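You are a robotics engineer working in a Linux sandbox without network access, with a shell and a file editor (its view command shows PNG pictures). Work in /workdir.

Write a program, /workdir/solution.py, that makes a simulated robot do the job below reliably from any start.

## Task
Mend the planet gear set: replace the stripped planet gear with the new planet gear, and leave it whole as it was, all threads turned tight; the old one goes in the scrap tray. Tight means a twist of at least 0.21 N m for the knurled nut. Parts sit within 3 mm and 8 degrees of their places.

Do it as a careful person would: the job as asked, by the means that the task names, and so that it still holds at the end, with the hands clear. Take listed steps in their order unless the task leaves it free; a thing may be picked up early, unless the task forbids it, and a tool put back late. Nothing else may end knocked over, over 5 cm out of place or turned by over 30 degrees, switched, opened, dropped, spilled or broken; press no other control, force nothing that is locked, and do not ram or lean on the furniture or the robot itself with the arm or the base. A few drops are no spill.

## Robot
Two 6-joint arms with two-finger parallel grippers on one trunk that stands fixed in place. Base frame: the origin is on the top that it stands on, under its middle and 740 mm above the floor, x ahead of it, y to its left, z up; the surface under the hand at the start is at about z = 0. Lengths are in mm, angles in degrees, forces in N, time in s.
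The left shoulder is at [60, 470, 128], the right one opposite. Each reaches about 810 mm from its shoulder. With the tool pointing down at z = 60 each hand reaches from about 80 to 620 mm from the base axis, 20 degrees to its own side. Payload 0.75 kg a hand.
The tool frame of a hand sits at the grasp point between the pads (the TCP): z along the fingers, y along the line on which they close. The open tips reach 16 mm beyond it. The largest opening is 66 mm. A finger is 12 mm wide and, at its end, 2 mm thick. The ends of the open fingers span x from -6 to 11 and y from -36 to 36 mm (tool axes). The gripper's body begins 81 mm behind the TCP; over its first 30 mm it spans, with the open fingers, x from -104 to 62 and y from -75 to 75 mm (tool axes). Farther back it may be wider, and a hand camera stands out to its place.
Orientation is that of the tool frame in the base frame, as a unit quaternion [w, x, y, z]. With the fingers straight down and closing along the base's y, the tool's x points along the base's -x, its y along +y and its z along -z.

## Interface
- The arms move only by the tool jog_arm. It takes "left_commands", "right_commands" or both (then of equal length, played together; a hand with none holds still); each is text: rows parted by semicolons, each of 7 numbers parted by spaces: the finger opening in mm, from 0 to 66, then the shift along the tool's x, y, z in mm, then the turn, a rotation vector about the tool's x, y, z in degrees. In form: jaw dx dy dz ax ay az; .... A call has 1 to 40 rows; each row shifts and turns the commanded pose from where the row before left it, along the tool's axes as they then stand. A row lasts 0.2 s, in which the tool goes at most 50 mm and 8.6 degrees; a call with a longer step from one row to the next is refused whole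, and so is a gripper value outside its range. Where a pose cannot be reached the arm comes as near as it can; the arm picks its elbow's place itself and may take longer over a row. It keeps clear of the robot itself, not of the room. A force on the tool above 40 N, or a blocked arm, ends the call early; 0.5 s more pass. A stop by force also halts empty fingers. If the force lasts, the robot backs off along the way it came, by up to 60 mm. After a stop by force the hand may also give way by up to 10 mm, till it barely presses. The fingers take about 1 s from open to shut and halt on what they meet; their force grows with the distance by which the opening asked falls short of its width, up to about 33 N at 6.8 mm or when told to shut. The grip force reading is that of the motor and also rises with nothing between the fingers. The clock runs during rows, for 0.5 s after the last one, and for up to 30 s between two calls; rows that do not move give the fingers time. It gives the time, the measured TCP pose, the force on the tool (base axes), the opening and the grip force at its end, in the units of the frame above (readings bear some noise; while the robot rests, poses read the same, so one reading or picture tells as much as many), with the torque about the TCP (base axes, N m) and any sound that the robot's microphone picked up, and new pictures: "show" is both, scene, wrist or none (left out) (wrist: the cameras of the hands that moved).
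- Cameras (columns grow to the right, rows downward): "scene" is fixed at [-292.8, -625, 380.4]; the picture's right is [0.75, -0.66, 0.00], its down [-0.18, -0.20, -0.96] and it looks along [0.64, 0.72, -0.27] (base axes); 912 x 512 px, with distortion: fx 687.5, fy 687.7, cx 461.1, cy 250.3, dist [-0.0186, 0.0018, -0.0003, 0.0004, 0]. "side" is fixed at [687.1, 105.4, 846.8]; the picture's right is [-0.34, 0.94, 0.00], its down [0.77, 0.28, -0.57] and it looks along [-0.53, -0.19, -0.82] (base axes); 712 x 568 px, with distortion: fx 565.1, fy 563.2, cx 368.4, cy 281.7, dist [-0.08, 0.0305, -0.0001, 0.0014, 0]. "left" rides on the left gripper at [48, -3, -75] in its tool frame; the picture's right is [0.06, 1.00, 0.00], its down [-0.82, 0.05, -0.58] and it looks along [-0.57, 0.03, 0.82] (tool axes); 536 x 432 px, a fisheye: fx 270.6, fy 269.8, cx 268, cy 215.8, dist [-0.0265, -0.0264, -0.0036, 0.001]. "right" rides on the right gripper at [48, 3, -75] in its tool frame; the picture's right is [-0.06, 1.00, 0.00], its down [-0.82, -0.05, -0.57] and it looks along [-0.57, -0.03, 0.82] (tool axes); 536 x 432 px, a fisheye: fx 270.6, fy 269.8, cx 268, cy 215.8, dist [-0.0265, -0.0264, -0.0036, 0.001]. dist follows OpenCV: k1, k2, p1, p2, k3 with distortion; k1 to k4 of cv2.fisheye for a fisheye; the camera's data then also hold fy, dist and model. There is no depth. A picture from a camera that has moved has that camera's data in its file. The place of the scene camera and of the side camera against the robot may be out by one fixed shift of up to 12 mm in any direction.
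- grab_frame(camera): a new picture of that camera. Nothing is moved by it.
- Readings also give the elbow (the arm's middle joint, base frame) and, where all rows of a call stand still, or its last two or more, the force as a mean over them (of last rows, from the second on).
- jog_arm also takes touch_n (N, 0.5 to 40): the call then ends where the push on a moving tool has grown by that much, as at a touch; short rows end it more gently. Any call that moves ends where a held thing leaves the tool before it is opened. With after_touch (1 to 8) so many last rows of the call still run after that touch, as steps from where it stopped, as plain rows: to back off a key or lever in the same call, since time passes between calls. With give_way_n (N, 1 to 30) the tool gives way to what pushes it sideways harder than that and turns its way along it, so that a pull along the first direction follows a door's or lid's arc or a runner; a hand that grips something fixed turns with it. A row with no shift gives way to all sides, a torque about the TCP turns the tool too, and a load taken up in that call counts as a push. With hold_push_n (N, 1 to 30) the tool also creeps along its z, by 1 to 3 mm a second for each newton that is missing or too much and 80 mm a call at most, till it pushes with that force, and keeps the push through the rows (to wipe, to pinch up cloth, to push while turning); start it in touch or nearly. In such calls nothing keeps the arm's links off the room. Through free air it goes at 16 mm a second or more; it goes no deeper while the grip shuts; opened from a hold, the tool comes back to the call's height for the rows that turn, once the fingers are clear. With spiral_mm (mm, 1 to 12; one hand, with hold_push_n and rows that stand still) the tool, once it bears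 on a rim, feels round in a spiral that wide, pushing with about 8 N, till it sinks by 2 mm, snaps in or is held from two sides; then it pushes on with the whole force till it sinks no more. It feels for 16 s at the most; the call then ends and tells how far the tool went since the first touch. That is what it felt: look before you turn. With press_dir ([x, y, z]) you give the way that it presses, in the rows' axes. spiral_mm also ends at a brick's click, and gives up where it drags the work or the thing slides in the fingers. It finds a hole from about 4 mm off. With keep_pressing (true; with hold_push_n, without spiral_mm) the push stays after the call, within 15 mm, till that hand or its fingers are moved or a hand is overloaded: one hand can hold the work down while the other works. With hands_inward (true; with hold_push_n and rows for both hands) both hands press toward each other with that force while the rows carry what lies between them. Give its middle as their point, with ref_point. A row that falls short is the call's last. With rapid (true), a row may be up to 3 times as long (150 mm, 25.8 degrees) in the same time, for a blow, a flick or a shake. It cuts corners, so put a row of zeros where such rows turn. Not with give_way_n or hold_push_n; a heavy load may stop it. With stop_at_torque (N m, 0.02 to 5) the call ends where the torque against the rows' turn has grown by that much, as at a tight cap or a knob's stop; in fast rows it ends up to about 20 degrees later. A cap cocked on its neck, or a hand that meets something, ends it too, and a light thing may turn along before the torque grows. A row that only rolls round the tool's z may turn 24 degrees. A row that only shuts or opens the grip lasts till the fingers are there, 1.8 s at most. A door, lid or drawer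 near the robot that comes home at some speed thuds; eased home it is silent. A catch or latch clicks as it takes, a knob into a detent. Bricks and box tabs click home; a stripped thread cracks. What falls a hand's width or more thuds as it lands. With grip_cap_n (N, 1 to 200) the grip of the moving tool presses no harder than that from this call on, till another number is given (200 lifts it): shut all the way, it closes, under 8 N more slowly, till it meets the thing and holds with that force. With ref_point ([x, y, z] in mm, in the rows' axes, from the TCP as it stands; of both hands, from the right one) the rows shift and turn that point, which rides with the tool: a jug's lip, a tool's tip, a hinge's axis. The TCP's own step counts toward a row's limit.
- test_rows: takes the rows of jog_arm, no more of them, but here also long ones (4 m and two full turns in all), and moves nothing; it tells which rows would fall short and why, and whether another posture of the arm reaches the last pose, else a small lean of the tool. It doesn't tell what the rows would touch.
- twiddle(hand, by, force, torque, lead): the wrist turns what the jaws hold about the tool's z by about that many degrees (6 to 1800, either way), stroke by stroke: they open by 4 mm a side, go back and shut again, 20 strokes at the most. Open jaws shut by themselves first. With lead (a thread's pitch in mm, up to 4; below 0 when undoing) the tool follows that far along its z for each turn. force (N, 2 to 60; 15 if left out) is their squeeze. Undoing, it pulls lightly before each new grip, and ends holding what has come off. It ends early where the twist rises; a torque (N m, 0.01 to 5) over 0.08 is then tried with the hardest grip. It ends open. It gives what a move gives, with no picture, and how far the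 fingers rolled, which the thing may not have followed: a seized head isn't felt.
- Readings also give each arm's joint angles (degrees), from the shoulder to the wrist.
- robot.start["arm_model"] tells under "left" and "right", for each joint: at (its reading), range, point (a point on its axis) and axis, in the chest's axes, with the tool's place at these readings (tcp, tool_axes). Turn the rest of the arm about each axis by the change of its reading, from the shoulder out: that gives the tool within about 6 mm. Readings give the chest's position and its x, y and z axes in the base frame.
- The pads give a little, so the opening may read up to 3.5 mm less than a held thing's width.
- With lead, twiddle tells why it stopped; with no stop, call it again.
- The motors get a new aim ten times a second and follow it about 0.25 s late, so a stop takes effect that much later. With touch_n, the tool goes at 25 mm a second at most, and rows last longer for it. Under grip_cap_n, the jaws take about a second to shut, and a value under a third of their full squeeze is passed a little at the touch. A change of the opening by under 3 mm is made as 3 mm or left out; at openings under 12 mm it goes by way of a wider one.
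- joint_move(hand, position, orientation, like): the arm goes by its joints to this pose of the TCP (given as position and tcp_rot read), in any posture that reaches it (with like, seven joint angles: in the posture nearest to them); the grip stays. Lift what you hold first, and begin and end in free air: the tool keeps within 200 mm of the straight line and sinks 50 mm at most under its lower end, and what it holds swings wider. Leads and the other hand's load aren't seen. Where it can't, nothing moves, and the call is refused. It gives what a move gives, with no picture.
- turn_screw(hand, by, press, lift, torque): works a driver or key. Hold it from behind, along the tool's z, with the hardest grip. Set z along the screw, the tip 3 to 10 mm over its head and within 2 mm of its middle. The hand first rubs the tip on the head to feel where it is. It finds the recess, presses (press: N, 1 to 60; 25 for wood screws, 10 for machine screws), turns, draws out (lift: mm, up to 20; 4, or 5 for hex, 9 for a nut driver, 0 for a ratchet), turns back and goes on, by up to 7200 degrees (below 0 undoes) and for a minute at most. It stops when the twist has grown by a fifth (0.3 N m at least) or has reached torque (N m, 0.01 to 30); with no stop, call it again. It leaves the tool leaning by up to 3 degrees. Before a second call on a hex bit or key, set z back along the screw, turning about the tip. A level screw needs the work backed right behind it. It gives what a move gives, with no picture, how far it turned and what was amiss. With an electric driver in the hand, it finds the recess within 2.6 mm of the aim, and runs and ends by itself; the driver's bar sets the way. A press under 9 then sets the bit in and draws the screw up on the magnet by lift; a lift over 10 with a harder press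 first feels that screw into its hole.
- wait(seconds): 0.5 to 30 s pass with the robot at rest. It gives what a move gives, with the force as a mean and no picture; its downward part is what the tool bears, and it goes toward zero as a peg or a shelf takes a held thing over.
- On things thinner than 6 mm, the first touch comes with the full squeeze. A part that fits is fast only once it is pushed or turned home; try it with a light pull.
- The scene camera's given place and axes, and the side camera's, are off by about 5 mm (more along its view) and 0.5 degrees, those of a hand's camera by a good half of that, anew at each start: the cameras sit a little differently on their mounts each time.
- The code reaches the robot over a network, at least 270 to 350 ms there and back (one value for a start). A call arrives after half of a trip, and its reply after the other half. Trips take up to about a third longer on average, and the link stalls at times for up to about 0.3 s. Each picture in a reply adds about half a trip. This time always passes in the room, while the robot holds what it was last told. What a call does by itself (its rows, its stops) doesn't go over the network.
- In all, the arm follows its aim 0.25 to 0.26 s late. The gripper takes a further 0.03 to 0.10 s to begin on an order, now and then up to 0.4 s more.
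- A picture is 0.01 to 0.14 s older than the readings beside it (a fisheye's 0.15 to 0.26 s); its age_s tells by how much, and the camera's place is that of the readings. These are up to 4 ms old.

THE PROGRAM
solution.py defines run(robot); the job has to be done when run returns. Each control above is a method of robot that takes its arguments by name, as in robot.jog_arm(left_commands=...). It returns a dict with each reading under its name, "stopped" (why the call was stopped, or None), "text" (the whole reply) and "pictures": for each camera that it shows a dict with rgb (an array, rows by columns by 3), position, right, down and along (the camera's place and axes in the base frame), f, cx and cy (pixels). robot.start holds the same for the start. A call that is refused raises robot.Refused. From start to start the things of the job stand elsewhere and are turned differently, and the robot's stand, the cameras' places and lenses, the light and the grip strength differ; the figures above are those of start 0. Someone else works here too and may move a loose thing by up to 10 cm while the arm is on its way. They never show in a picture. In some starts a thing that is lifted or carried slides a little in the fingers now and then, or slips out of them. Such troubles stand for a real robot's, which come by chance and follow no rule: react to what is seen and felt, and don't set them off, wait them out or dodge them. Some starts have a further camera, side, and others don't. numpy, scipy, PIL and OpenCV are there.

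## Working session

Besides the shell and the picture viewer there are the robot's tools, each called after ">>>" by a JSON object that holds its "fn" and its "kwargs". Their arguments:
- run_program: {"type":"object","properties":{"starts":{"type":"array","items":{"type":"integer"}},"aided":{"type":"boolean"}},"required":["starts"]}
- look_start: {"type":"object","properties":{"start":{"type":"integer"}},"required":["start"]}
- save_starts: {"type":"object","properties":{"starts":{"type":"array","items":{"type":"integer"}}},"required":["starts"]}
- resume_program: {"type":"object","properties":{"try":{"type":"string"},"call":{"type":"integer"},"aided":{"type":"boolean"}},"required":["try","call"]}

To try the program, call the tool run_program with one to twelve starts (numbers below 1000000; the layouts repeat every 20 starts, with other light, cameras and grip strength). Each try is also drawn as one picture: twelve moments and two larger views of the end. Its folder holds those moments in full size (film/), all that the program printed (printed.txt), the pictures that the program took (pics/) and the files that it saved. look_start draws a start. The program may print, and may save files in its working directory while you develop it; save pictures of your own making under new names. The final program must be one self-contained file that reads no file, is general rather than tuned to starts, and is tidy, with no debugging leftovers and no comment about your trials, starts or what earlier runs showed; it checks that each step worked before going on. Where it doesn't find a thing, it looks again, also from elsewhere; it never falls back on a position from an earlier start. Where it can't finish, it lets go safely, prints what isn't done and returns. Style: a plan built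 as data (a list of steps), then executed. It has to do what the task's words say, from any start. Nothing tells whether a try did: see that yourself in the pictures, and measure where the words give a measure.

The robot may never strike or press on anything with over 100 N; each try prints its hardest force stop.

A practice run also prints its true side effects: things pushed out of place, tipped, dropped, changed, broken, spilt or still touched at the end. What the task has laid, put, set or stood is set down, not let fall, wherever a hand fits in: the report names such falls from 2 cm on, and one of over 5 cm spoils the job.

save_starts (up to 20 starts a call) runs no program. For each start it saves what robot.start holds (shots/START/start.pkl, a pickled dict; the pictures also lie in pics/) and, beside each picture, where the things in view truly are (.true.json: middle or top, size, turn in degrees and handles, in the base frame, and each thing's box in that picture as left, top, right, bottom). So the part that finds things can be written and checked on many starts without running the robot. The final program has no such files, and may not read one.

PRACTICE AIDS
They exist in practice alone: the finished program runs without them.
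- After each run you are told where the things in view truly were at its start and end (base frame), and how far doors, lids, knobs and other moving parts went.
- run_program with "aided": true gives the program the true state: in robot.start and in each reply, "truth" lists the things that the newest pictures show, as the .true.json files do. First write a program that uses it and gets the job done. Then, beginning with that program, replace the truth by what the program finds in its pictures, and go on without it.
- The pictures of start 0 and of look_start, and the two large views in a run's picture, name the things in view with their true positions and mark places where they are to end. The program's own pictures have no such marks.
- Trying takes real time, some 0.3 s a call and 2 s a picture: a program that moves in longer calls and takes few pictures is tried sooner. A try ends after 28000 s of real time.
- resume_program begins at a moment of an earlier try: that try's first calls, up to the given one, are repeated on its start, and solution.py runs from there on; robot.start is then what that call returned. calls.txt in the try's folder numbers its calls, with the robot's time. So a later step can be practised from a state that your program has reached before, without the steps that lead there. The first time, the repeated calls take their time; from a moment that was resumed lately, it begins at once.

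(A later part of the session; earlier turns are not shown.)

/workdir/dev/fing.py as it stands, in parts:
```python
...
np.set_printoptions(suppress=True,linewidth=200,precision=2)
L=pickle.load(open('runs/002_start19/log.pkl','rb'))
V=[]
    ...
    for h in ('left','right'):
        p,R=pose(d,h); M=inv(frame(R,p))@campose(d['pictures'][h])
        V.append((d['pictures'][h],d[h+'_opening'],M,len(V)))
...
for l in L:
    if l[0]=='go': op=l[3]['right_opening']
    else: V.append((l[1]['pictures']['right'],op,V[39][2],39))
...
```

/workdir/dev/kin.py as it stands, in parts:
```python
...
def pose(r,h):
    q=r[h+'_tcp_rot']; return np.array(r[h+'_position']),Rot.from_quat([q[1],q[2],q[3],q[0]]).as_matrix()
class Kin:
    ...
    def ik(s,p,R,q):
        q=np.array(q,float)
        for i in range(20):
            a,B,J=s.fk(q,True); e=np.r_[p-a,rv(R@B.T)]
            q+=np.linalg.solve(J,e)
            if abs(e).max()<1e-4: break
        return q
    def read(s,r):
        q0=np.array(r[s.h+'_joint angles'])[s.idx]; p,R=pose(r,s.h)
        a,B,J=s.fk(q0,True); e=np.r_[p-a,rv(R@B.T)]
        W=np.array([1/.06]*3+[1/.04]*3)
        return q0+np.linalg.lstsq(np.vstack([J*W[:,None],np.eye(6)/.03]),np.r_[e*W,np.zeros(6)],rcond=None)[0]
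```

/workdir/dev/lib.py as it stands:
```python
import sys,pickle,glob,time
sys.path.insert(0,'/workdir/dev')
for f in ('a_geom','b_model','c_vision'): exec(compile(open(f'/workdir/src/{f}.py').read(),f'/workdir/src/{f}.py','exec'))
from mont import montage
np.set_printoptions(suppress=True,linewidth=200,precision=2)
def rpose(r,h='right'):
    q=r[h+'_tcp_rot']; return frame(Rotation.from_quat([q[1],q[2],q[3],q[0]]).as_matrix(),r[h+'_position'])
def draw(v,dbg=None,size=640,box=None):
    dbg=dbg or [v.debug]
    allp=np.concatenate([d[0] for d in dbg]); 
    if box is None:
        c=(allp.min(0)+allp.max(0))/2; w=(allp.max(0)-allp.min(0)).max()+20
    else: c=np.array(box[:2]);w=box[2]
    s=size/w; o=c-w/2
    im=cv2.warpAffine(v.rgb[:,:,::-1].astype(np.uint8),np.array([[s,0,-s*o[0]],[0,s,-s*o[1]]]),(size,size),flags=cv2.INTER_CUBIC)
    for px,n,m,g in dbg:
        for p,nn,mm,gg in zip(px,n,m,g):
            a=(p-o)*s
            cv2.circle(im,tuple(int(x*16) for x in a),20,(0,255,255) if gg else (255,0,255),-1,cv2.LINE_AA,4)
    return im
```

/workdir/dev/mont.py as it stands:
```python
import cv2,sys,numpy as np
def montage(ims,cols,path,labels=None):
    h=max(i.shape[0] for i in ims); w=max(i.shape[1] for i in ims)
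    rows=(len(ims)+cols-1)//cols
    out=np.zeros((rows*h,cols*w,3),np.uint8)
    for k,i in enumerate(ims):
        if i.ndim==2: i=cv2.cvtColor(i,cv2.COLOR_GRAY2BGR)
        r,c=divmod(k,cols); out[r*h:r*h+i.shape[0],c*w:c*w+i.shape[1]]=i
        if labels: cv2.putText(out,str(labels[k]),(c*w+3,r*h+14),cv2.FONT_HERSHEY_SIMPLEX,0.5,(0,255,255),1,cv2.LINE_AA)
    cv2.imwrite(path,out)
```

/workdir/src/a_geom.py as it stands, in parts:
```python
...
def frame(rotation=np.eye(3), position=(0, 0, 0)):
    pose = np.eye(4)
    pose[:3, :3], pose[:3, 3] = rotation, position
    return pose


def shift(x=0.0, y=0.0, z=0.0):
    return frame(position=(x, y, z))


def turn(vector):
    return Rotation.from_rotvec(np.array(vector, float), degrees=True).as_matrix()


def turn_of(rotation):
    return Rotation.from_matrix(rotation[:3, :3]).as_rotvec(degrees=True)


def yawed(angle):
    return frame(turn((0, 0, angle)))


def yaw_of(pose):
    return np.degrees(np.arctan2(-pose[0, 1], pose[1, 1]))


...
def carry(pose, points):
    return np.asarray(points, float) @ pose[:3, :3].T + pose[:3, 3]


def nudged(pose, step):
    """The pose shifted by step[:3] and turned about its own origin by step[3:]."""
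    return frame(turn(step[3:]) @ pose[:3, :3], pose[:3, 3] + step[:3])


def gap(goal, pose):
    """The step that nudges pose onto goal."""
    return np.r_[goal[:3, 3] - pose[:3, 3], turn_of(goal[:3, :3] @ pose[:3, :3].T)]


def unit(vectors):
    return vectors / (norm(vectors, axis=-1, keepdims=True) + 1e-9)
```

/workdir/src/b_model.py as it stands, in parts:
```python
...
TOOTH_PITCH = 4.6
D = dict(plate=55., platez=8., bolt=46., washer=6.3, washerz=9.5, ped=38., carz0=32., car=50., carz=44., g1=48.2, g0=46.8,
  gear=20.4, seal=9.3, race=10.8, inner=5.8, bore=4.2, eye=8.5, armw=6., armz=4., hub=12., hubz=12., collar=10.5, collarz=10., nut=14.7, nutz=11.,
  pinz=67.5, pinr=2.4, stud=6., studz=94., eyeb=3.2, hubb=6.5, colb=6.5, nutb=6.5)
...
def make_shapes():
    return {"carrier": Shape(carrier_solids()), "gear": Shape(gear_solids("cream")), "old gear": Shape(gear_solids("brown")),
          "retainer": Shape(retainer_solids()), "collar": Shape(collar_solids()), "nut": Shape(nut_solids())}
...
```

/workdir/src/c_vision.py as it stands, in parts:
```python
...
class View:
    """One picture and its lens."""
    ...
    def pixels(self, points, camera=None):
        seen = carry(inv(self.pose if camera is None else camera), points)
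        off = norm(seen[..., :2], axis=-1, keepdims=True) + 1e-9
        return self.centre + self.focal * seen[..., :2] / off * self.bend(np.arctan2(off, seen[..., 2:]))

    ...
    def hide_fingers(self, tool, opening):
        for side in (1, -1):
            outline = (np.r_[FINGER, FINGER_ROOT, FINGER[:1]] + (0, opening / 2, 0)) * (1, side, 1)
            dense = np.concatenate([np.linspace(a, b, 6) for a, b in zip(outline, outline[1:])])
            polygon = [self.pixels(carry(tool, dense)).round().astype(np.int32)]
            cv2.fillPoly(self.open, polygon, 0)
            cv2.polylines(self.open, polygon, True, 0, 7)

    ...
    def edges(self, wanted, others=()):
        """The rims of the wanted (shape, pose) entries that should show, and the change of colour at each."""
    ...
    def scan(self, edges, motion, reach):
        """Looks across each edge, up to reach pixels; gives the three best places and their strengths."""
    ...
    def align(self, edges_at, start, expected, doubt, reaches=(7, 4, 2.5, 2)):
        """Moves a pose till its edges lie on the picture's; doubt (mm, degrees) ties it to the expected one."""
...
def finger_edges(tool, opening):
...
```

View /workdir/v/a.png

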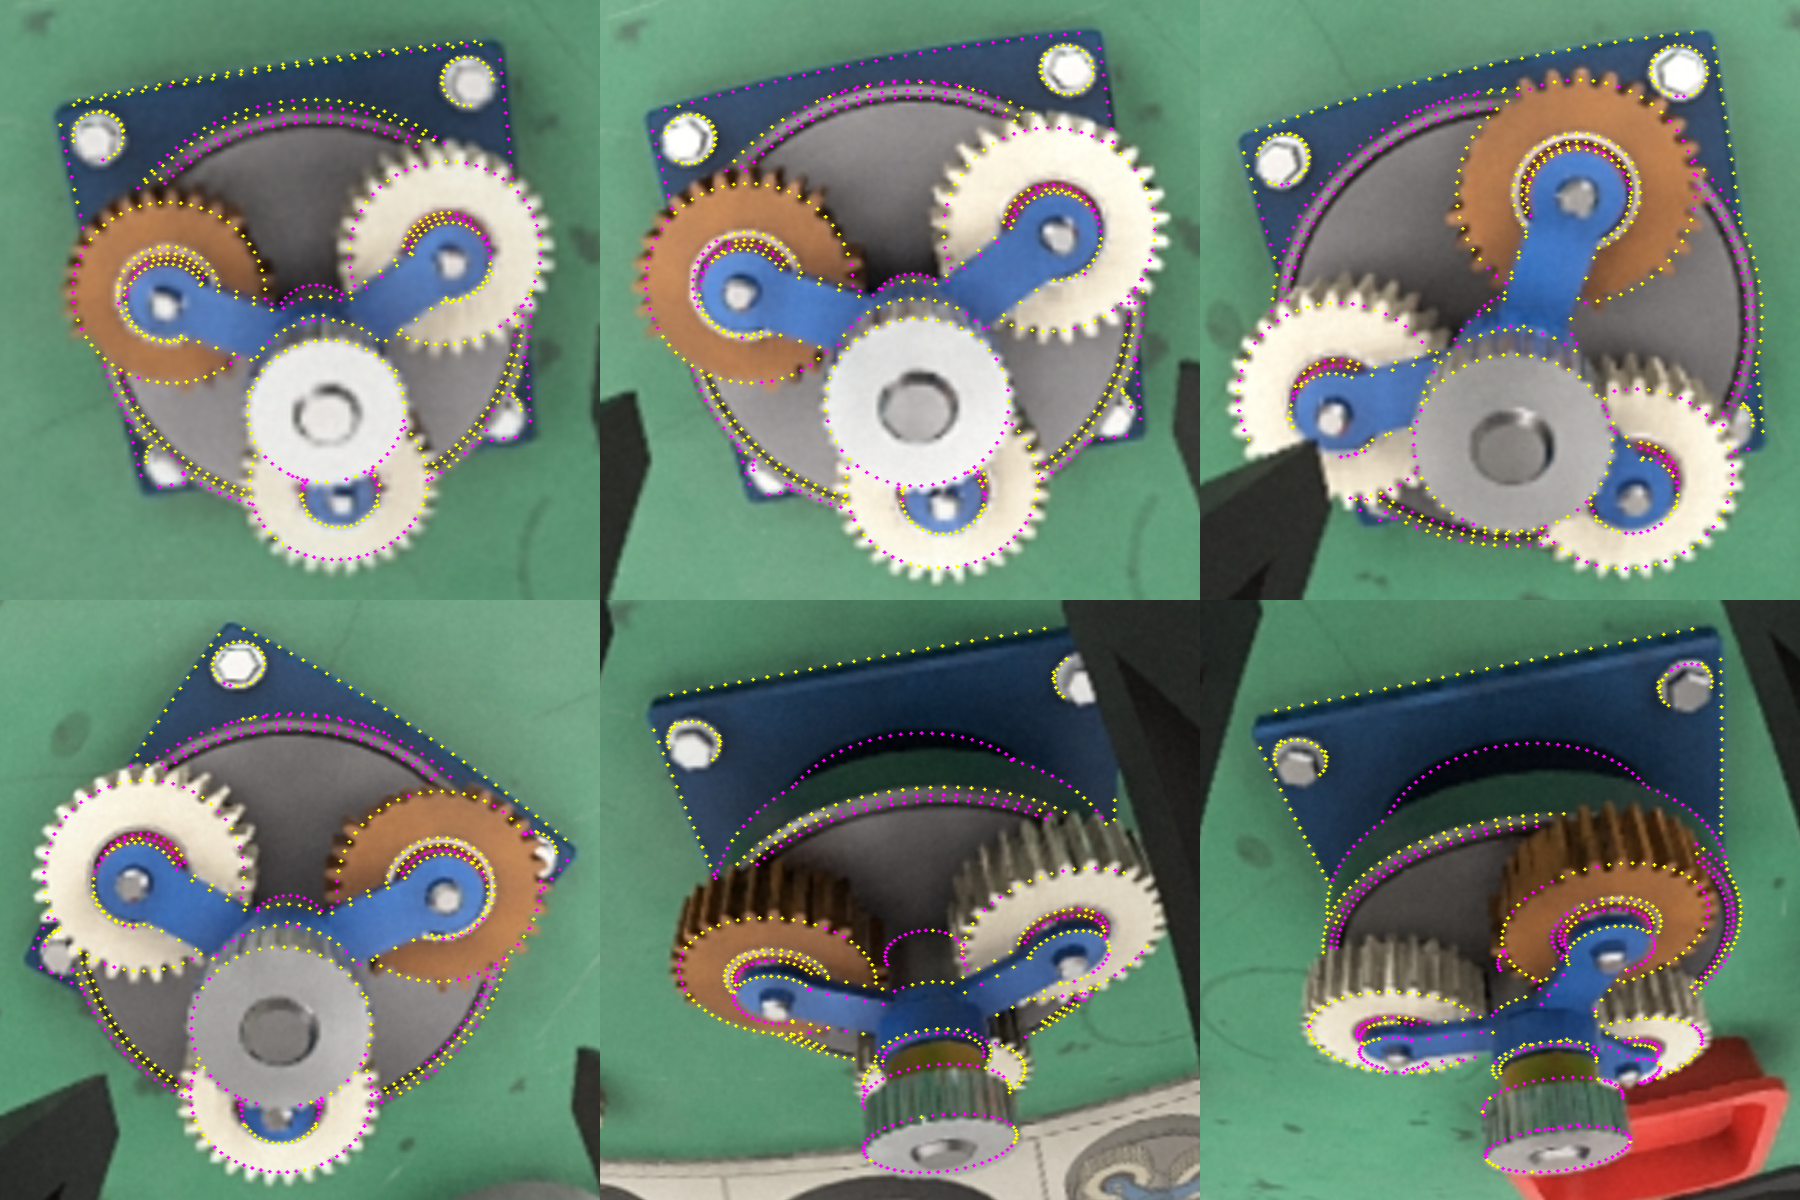

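```bash
cd /workdir; cat >> dev/lib.py <<'E'
D.update(retz=61.,colz=73.,nutz0=83.)
def asm(F,S=None,parts=('g0','g1','old','retainer','collar','nut')):
    S=S or SHAPES
    A={'g0':(S['gear'],F@shift(*PINS[0],46)),'g1':(S['gear'],F@shift(*PINS[1],46)),'old':(S['old gear'],F@shift(*PINS[2],46)),'new':(S['gear'],F@shift(*PINS[2],46)),'retainer':(S['retainer'],F@shift(0,0,D['retz'])),'collar':(S['collar'],F@shift(0,0,D['colz'])),'nut':(S['nut'],F@shift(0,0,D['nutz0']))}
    return [(S['carrier'],F)]+[A[p] for p in parts]
def ba(items,keys,reaches=(4,3,2.5,2,2,2),sig=2.):
    """items: [view, pose, fn(pose,S)->wanted, others, doubt]"""
    D0=dict(D)
    def pts(S,it): return np.concatenate([carry(p,s.points) for s,p in it[2](it[1],S)])
    for reach in reaches:
        S=make_shapes();Sk=[]
        for k in keys:
            D[k]+=1e-3;Sk.append((make_shapes(),dict(D)));D[k]-=1e-3
        n=len(keys);H=np.eye(n)/sig**2;g=np.array([D0[k]-D[k] for k in keys])/sig**2;back=[];allm=[]
        for it in items:
            v=it[0];e=v.edges(it[2](it[1],S),it[3] if len(it)>3 else ());kept=v.kept
            nr,pl,st=v.scan(e,np.eye(4),reach);al=lambda P:(v.pixels(P)*nr).sum(1)
            a0=al(e.points);ms=pl-a0[:,None];noise=np.where(e.toothed,1.6,1.)
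            w=st/(1+(ms/(.4*reach*noise[:,None]))**2)**2;i=w.argmax(1)[:,None];m=np.take_along_axis(ms,i,1)[:,0];w=np.take_along_axis(w,i,1)[:,0]/noise**2
            own=carry(inv(it[1]),e.points)
            Jp=np.array([al(carry(nudged(it[1],.01*x),own))-a0 for x in np.eye(6)]).T/.01
            Dn=dict(D);Jd=[]
            for s,d in Sk: D.update(d);Jd.append((al(pts(s,it)[kept])-a0)/1e-3)
            D.update(Dn);Jd=np.array(Jd).T
            A=(Jp.T*w)@Jp+np.diag(1/np.array(it[4] if len(it)>4 else [30.]*6)**2);B=(Jp.T*w)@Jd;b=(Jp.T*w)@m
            H+=(Jd.T*w)@Jd-B.T@inv(A)@B;g+=(Jd.T*w)@m-B.T@inv(A)@b;back.append((A,B,b));allm.append(m)
        x=np.linalg.solve(H,g)
        for k,d in zip(keys,x):D[k]+=d
        for it,(A,B,b) in zip(items,back): it[1]=nudged(it[1],np.linalg.solve(A,b-B@x))
        allm=np.concatenate(allm);print(reach,np.median(abs(allm)),(abs(allm)<1).mean())
    print({k:(round(float(D[k]),2),round(float(s),2)) for k,s in zip(keys,np.sqrt(np.diag(inv(H))))})
    SHAPES.update(make_shapes())
E
cat > /tmp/t2.py <<'E'
import sys; sys.path.insert(0,'dev')
from lib import *
L=pickle.load(open('runs/002_start19/log.pkl','rb'))
V=[]
for l in L:
    if l[0]=='go': r=l[3]
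    else: V.append((View(l[1]['pictures']['right']),r))
v,r=V[0];T=rpose(r)
f=v.align(lambda t:finger_edges(t,r['right_opening']),T,T,[3,3,3,.3,.3,.3],(18,12,6,3,2))
M=inv(f.pose)@v.pose
F=shift(150,-80,45);items=[]
for (v,r),p in zip(V,pickle.load(open('/tmp/poses.pkl','rb'))):
    v.pose=p;v.hide_fingers(p@inv(M),r['right_opening']);items.append([v,F,lambda p,S:asm(p@shift(0,0,-45),S)])
D.update(carz=45.,g1=47.7,g0=46.3,ped=36.)
ba(items,'plate platez bolt washer washerz ped carz0 car carz g1 g0 gear seal race eye armw armz hub hubz collar nut nutz retz nutz0'.split(),reaches=(4,4,3,3,2.5,2,2,2,2,2))
ims=[]
for it,(v,r) in zip(items,V):
    f=v.align(lambda c:v.edges(asm(c@shift(0,0,-45))),it[1],it[1],[15]*6)
    T=rpose(r);Tt=F@inv(f.pose)@v.pose@inv(M)
    print(T[:3,3],round(yaw_of(T)),gap(Tt,T),round(f.support,2),f.count);ims.append(draw(v,size=600))
montage([ims[i] for i in (0,2,5,6,10,12)],3,'v/a.png')
E
python3 /tmp/t2.py
```

```text
4 0.8289790891360269 0.567111735769501
4 0.5116622760022125 0.7509028374892519
3 0.3849524986804447 0.780983550081819
3 0.3409076508858675 0.7833232940366578
2.5 0.33078126558215715 0.7808686288585787
2 0.3168601064007106 0.7799587702787487
2 0.31062550124083543 0.7786334736276529
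2 0.3069997780273752 0.7775190326914465
2 0.30494783198082587 0.7775987107171636
2 0.3068410459465838 0.7776386404293381
{'plate': (55.81, 0.07), 'platez': (7.83, 0.16), 'bolt': (46.15, 0.06), 'washer': (6.53, 0.04), 'washerz': (8.27, 0.15), 'ped': (40.08, 0.12), 'carz0': (32.23, 0.39), 'car': (49.01, 0.06), 'carz': (44.03, 0.08), 'g1': (47.11, 0.05), 'g0': (45.29, 0.05), 'gear': (20.52, 0.05), 'seal': (9.75, 0.03), 'race': (11.08, 0.04), 'eye': (7.85, 0.03), 'armw': (6.12, 0.04), 'armz': (2.75, 0.1), 'hub': (11.83, 0.09), 'hubz': (11.54, 0.15), 'collar': (9.54, 0.13), 'nut': (14.72, 0.03), 'nutz': (11.04, 0.11), 'retz': (60.95, 0.09), 'nutz0': (84.0, 0.11)}
[119.9 -83.  197.8] 0 [-9.1  -2.76  1.29  1.38  4.69 -5.68] 0.85 677
[120.1 -78.8 153.2] 0 [-8.41 -2.73  1.59  1.33  4.55 -6.44] 0.79 604
[149.6 -78.5 138.5] 0 [-7.84 -2.37  1.67  1.66  4.45 -6.65] 0.86 624
[147.9 -80.2 128.4] 0 [-8.01 -2.46  1.87  1.77  4.35 -6.72] 0.82 585
[148.  -80.5 128.4] 45 [-7.81 -2.55  1.92  1.59  4.44 -6.75] 0.84 608
[149.3 -80.9 128.6] 90 [-8.03 -2.55  1.66  1.48  4.53 -6.81] 0.83 587
[149.7 -80.4 128.6] 135 [-7.74 -2.68  1.67  1.52  4.42 -6.81] 0.8 560
[149.6 -80.6 128.6] -45 [-8.08 -2.24  1.71  1.61  4.14 -6.69] 0.88 612
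[149.6 -80.5 128.6] -90 [-7.92 -2.09  1.73  1.44  4.13 -6.68] 0.84 574
[ 80.5 -78.2 125.5] 0 [-8.71 -3.44  1.73  0.76  4.57 -6.82] 0.79 536
[ 62.9 -78.   72.3] 0 [-7.6  -3.9   1.89  0.6   4.42 -7.51] 0.79 534
[  61.6 -168.9   64.3] 45 [-9.05 -4.72  2.18  0.37  4.18 -8.  ] 0.83 703
[ 149.6 -182.    66.1] 90 [-7.79 -2.85  2.36  1.4   3.73 -8.02] 0.8 648
[ 149.  -227.1   96.8] 90 [-9.05 -1.88  2.78  1.61  4.08 -7.48] 0.83 685
[ 148.8 -227.9   96.3] 90 [-8.99 -1.7   2.98  1.7   4.05 -7.43] 0.83 678
```

```bash
cd /workdir; cat >> /tmp/t2.py <<'E'
from kin import Kin
K=Kin(pickle.load(open('shots/19/start.pkl','rb')),'right')
for it,(v,r) in zip(items,V):
    Tt=F@inv(it[1])@v.pose@inv(M);q=K.read(r);print(q,K.ik(Tt[:3,3],Tt[:3,:3],q)-q, gap(Tt,rpose(r)))
E
python3 /tmp/t2.py | tail -19
```

```text
[  61.6 -168.9   64.3] 45 [-9.05 -4.72  2.18  0.37  4.18 -8.  ] 0.83 703
[ 149.6 -182.    66.1] 90 [-7.79 -2.85  2.36  1.4   3.73 -8.02] 0.8 648
[ 149.  -227.1   96.8] 90 [-9.05 -1.88  2.78  1.61  4.08 -7.48] 0.83 685
[ 148.8 -227.9   96.3] 90 [-8.99 -1.7   2.98  1.7   4.05 -7.43] 0.83 678
[81.43  6.7  87.41 -0.43 86.4  81.29] [-1.17 -1.35  1.63  4.78 -1.04  4.11] [-9.14 -2.73  1.22  1.36  4.66 -5.68]
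[81.48  8.09 94.19 -0.41 77.31 81.36] [-1.22 -1.29  1.53  4.8  -0.96  4.07] [-8.41 -2.74  1.55  1.33  4.54 -6.43]
[77.35  9.88 94.62 -0.48 75.2  77.3 ] [-1.3  -1.35  1.63  4.83 -1.06  4.1 ] [-7.84 -2.37  1.67  1.66  4.45 -6.65]
[77.54 10.81 95.34 -0.5  74.81 77.5 ] [-1.29 -1.45  1.74  4.84 -1.18  4.03] [-8.01 -2.46  1.87  1.77  4.35 -6.71]
[77.44 10.81 95.34 -0.37 74.88 32.48] [-1.39 -1.39  1.67  4.98 -1.05  3.9 ] [-7.8  -2.54  1.9   1.58  4.45 -6.75]
[ 77.31  10.81  95.3   -0.51  74.97 -12.73] [-1.39 -1.26  1.53  5.02 -0.85  3.95] [-8.01 -2.53  1.64  1.47  4.54 -6.82]
[ 77.3   10.82  95.29  -0.57  74.79 -57.53] [-1.41 -1.26  1.53  4.98 -0.83  3.93] [-7.75 -2.66  1.65  1.51  4.42 -6.81]
[ 77.29  10.8   95.32  -0.47  74.83 122.19] [-1.22 -1.3   1.55  4.72 -0.97  4.1 ] [-8.08 -2.23  1.72  1.61  4.14 -6.68]
[ 77.29  10.8   95.31  -0.47  74.79 167.2 ] [-1.21 -1.2   1.41  4.66 -0.83  4.14] [-7.92 -2.09  1.75  1.43  4.13 -6.68]
[87.27  9.93 97.15 -0.51 74.31 87.49] [-1.17 -1.25  1.48  4.92 -0.89  4.15] [-8.71 -3.45  1.71  0.77  4.57 -6.82]
[ 89.77  12.69 104.19  -0.39  63.    90.  ] [-1.16 -1.23  1.49  5.01 -0.93  4.06] [-7.59 -3.86  1.89  0.59  4.42 -7.53]
[ 90.01  -0.91 124.27  -0.58  57.87  45.5 ] [-1.17 -1.37  1.25  5.14 -0.36  4.01] [-9.05 -4.7   2.17  0.37  4.18 -8.01]
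[ 73.1   -1.34 124.37  -0.7   57.66 -16.72] [-1.46 -1.31  1.11  4.82 -0.08  3.93] [-7.82 -2.85  2.38  1.39  3.73 -8.03]
[ 70.36 -12.41 129.65  -0.72  63.25 -19.51] [-1.73 -1.37  0.81  4.98  0.36  3.49] [-9.07 -1.85  2.83  1.58  4.07 -7.49]
[ 70.36 -12.45 129.79  -0.74  63.26 -19.51] [-1.71 -1.38  0.78  4.95  0.34  3.46] [-9.01 -1.65  3.01  1.68  4.04 -7.43]
```

View /workdir/v/a.png

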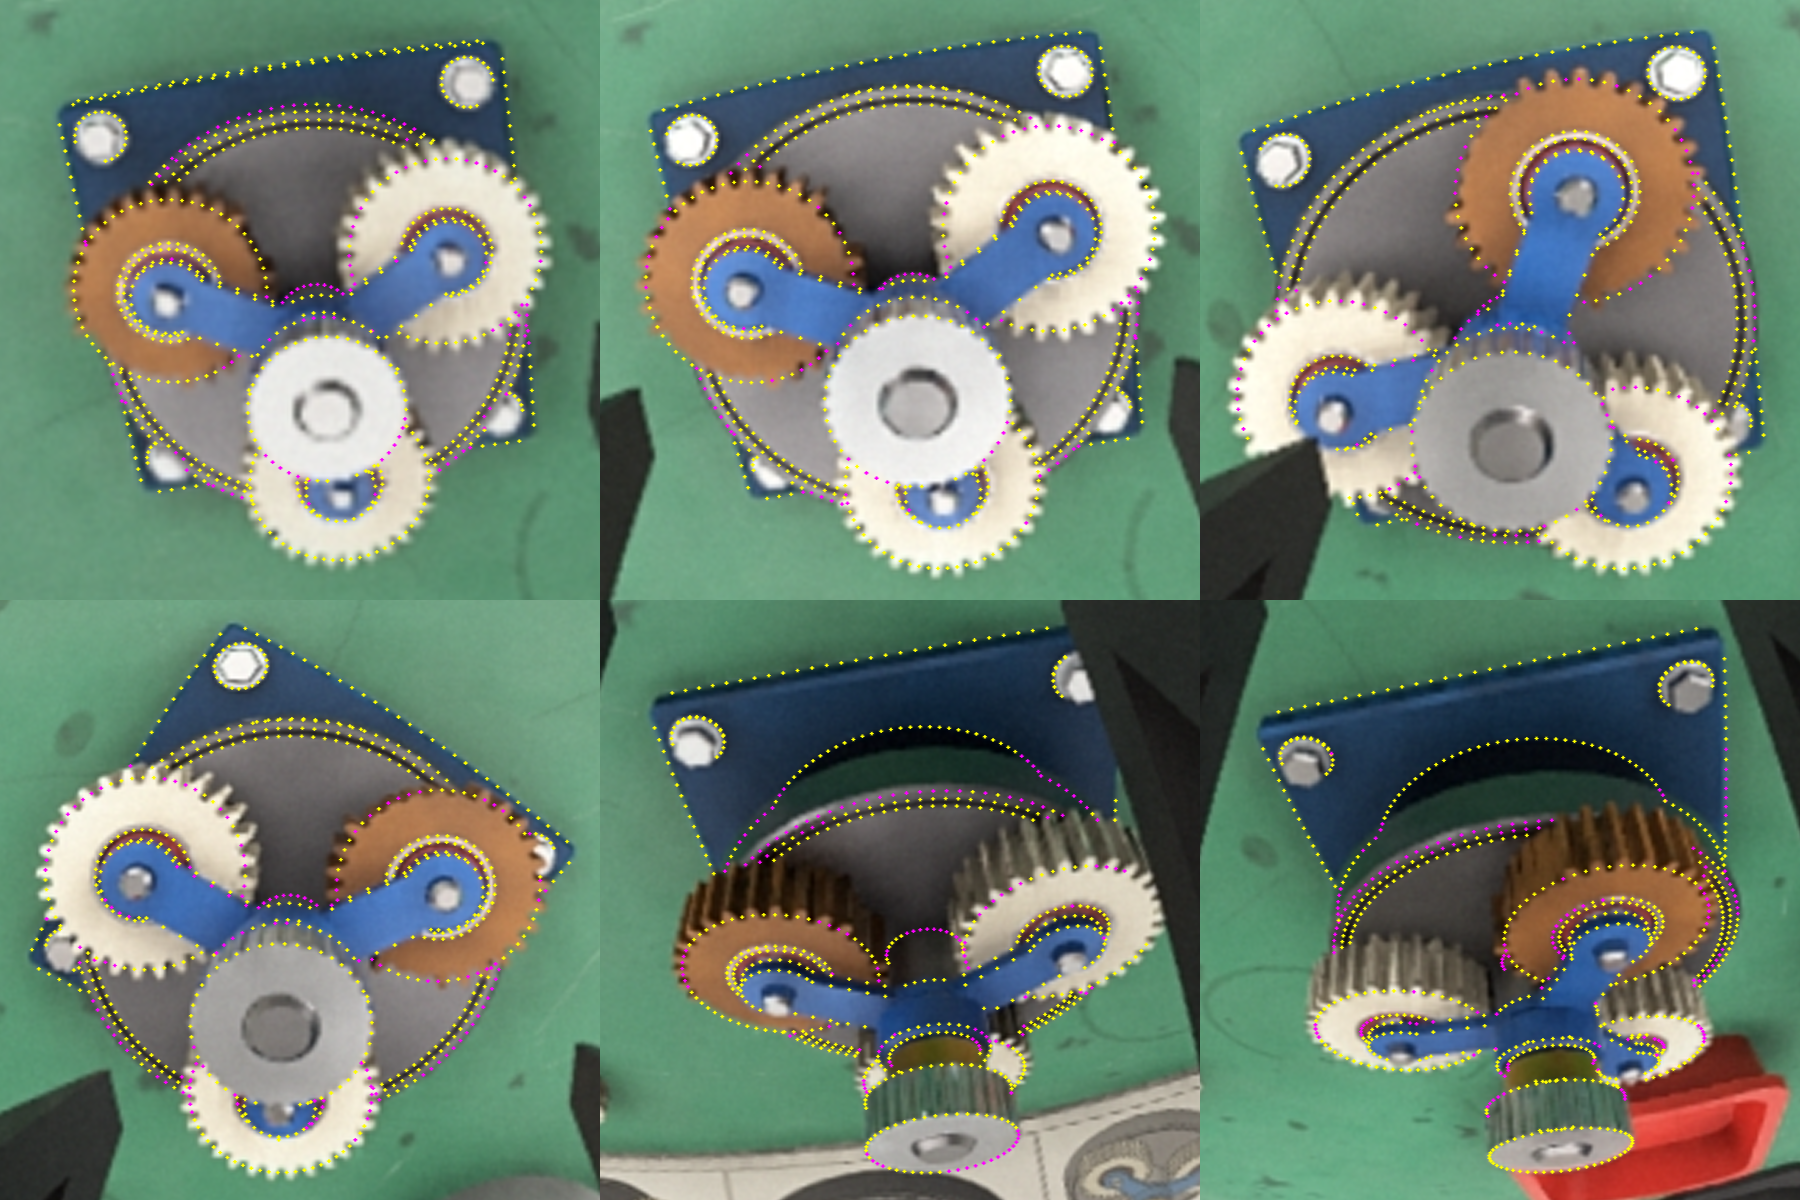

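```bash
cd /workdir; python3 - <<'E'
import re
s=open('src/b_model.py').read()
s=s.replace("plate=55., platez=8., bolt=46., washer=6.3, washerz=9.5, ped=38., carz0=32., car=50., carz=44., g1=48.2, g0=46.8,","plate=55.8, platez=7.8, bolt=46.1, washer=6.5, washerz=8.4, ped=40., carz0=32., car=49.3, carz=44., g1=47.1, g0=45.3,")
s=s.replace("gear=20.4, seal=9.3, race=10.8, inner=5.8, bore=4.2, eye=8.5, armw=6., armz=4., hub=12., hubz=12., collar=10.5, collarz=10., nut=14.7, nutz=11.","gear=20.5, seal=9.75, race=11.1, inner=5.8, bore=4.2, eye=7.85, armw=6.1, armz=2.8, hub=12., hubz=12., collar=10.5, collarz=10., nut=14.7, nutz=11.")
open('src/b_model.py','w').write(s)
E
cat > src/d_arm0.py <<'E'
DOWN = frame(np.diag([-1.0, 1.0, -1.0]))
class Chain:
    def __init__(self, start, hand):
        model, chest = start["arm_model"][hand], frame(np.transpose(start["chest axes"]), start["chest position"])
        self.used = [k for k, (low, high) in enumerate(model["range"]) if high > low]
        self.limits, self.zero = np.array(model["range"])[self.used], np.array(model["at"])[self.used]
        self.points = carry(chest, model["point"])[self.used]
        self.axes = unit(np.array(model["axis"])[self.used] @ chest[:3, :3].T)
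        self.tool = chest @ frame(np.transpose(model["tool_axes"]), model["tcp"])
        self.tool[:3, :3] = Rotation.from_matrix(self.tool[:3, :3]).as_matrix()

    def forward(self, joints):
        link, axes, points = np.eye(4), [], []
        for axis, point, rotation in zip(self.axes, self.points, turn(self.axes * (joints - self.zero)[:, None])):
            axes.append(link[:3, :3] @ axis)
            points.append(carry(link, point))
            link = link @ frame(rotation, point - rotation @ point)
        tool = link @ self.tool
        return tool, np.c_[np.radians(np.cross(axes, tool[:3, 3] - points)), axes].T

    def inverse(self, pose, joints):
        for _ in range(30):
            tool, slopes = self.forward(joints)
            miss = gap(pose, tool)
            if abs(miss).max() < 0.005:
                return joints
            step = np.linalg.lstsq(slopes, miss, rcond=1e-4)[0]
            joints = joints + step / max(1, abs(step).max() / 20)
        return None
E
cat > /tmp/main.py <<'E'
import pickle
LOG=[]
np.set_printoptions(suppress=True,linewidth=200,precision=2)
def rpose(r,h='right'):
    q=r[h+'_tcp_rot']; return frame(Rotation.from_quat([q[1],q[2],q[3],q[0]]).as_matrix(),r[h+'_position'])
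def run(robot):
    h='right';K=Chain(robot.start,h);S={}
    def note(r):
        S['r']=r;S['T']=rpose(r);S['q']=K.inverse(S['T'],np.array(r[h+'_joint angles'])[K.used])
    note(robot.start)
    def jm(T):
        x,y,z,w=Rotation.from_matrix(T[:3,:3]).as_quat();t0=S['r']['time_s'];q0=S['q']
        note(robot.joint_move(hand=h,position=T[:3,3].tolist(),orientation=[w,x,y,z],like=S['r'][h+'_joint angles']));S['aim']=T
        print('jm',gap(S['T'],T),'dq',S['q']-q0,'lag',K.inverse(T,S['q'])-S['q'],round(S['r']['time_s']-t0,1))
    def play(poses,jaw=66,hold=2,show='none'):
        rows=[]
        for p in poses:
            d=inv(S['aim'])@p;rows.append([jaw,*d[:3,3],*turn_of(d)]);S['aim']=p
        rows+=[[jaw,0,0,0,0,0,0]]*hold
        note(robot.jog_arm(**{h+'_commands':'; '.join(' '.join('%.4f'%x for x in w) for w in rows)},show=show))
    lead=np.array([[-.2,-1.5,-.5,-.1,-.25,-.05],[.2,.3,.5,.1,.25,.05]])
    def go(T,step=4,show='none'):
        q0=S['q'];q1=K.inverse(T,q0);dq=q1-q0;g=gap(T,S['T'])
        n=int(max(2,np.ceil(norm(g[:3])/step),np.ceil(norm(g[3:])/7)))
        l=np.where(dq>.04,lead[1],np.where(dq<-.04,lead[0],lead.mean(0)))
        play([K.forward(q0+dq*k/n+l)[0] for k in range(n+1)],show=show,hold=3 if show!='none' else 2)
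        lag=q1+l-S['q'];mv=S['q']-q0
        for j in range(6):
            if abs(mv[j])>.1 and abs(dq[j])>.04: lead[int(dq[j]>0),j]+=.5*(lag[j]-lead[int(dq[j]>0),j])
        print('go',g[:3],'err',gap(S['T'],T),'dq',dq,'lag',lag)
        LOG.append((q0,q1,l,S['q'],S['r']))
    c=np.array([t for t in robot.start['truth'] if t['name']=='planet carrier'][0]['centre']);c[2]=0
    print(robot.test_rows(right_commands='66 0 0 0 0 0 0'))
    jm(S['T']);print(S['r']['text'])
    go(shift(*(c+[0,0,200]))@DOWN,25,'wrist')
    go(shift(*(c+[0,0,140]))@DOWN,10,'wrist')
    rng=np.random.default_rng(0)
    for k in range(16): go(shift(*(c+[0,0,140]+rng.normal(0,5,3)))@DOWN)
    for k in range(24): go(shift(*(c+[0,0,140]+rng.normal(0,1,3)))@DOWN,show='wrist' if k>19 else 'none')
    for k in range(8): go(shift(*(c+[0,0,150-4*k]))@DOWN)
    for k in range(5): jm(shift(*(c+[0,0,140]+rng.normal(0,2,3)))@DOWN)
    jm(S['aim'])
    for dx,dy,z,a in ((0,-100,150,90),(0,-100,50,90),(0,-180,50,90),(70,-150,50,110),(-60,-150,50,70),(-60,-150,150,70),(-40,60,160,0)):
        go(shift(*(c+[dx,dy,z]))@yawed(a)@DOWN,20,'wrist')
    pickle.dump((robot.start,LOG),open('log.pkl','wb'))
E
cat src/a_geom.py src/d_arm0.py /tmp/main.py > solution.py
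```

```text
(no output)
```

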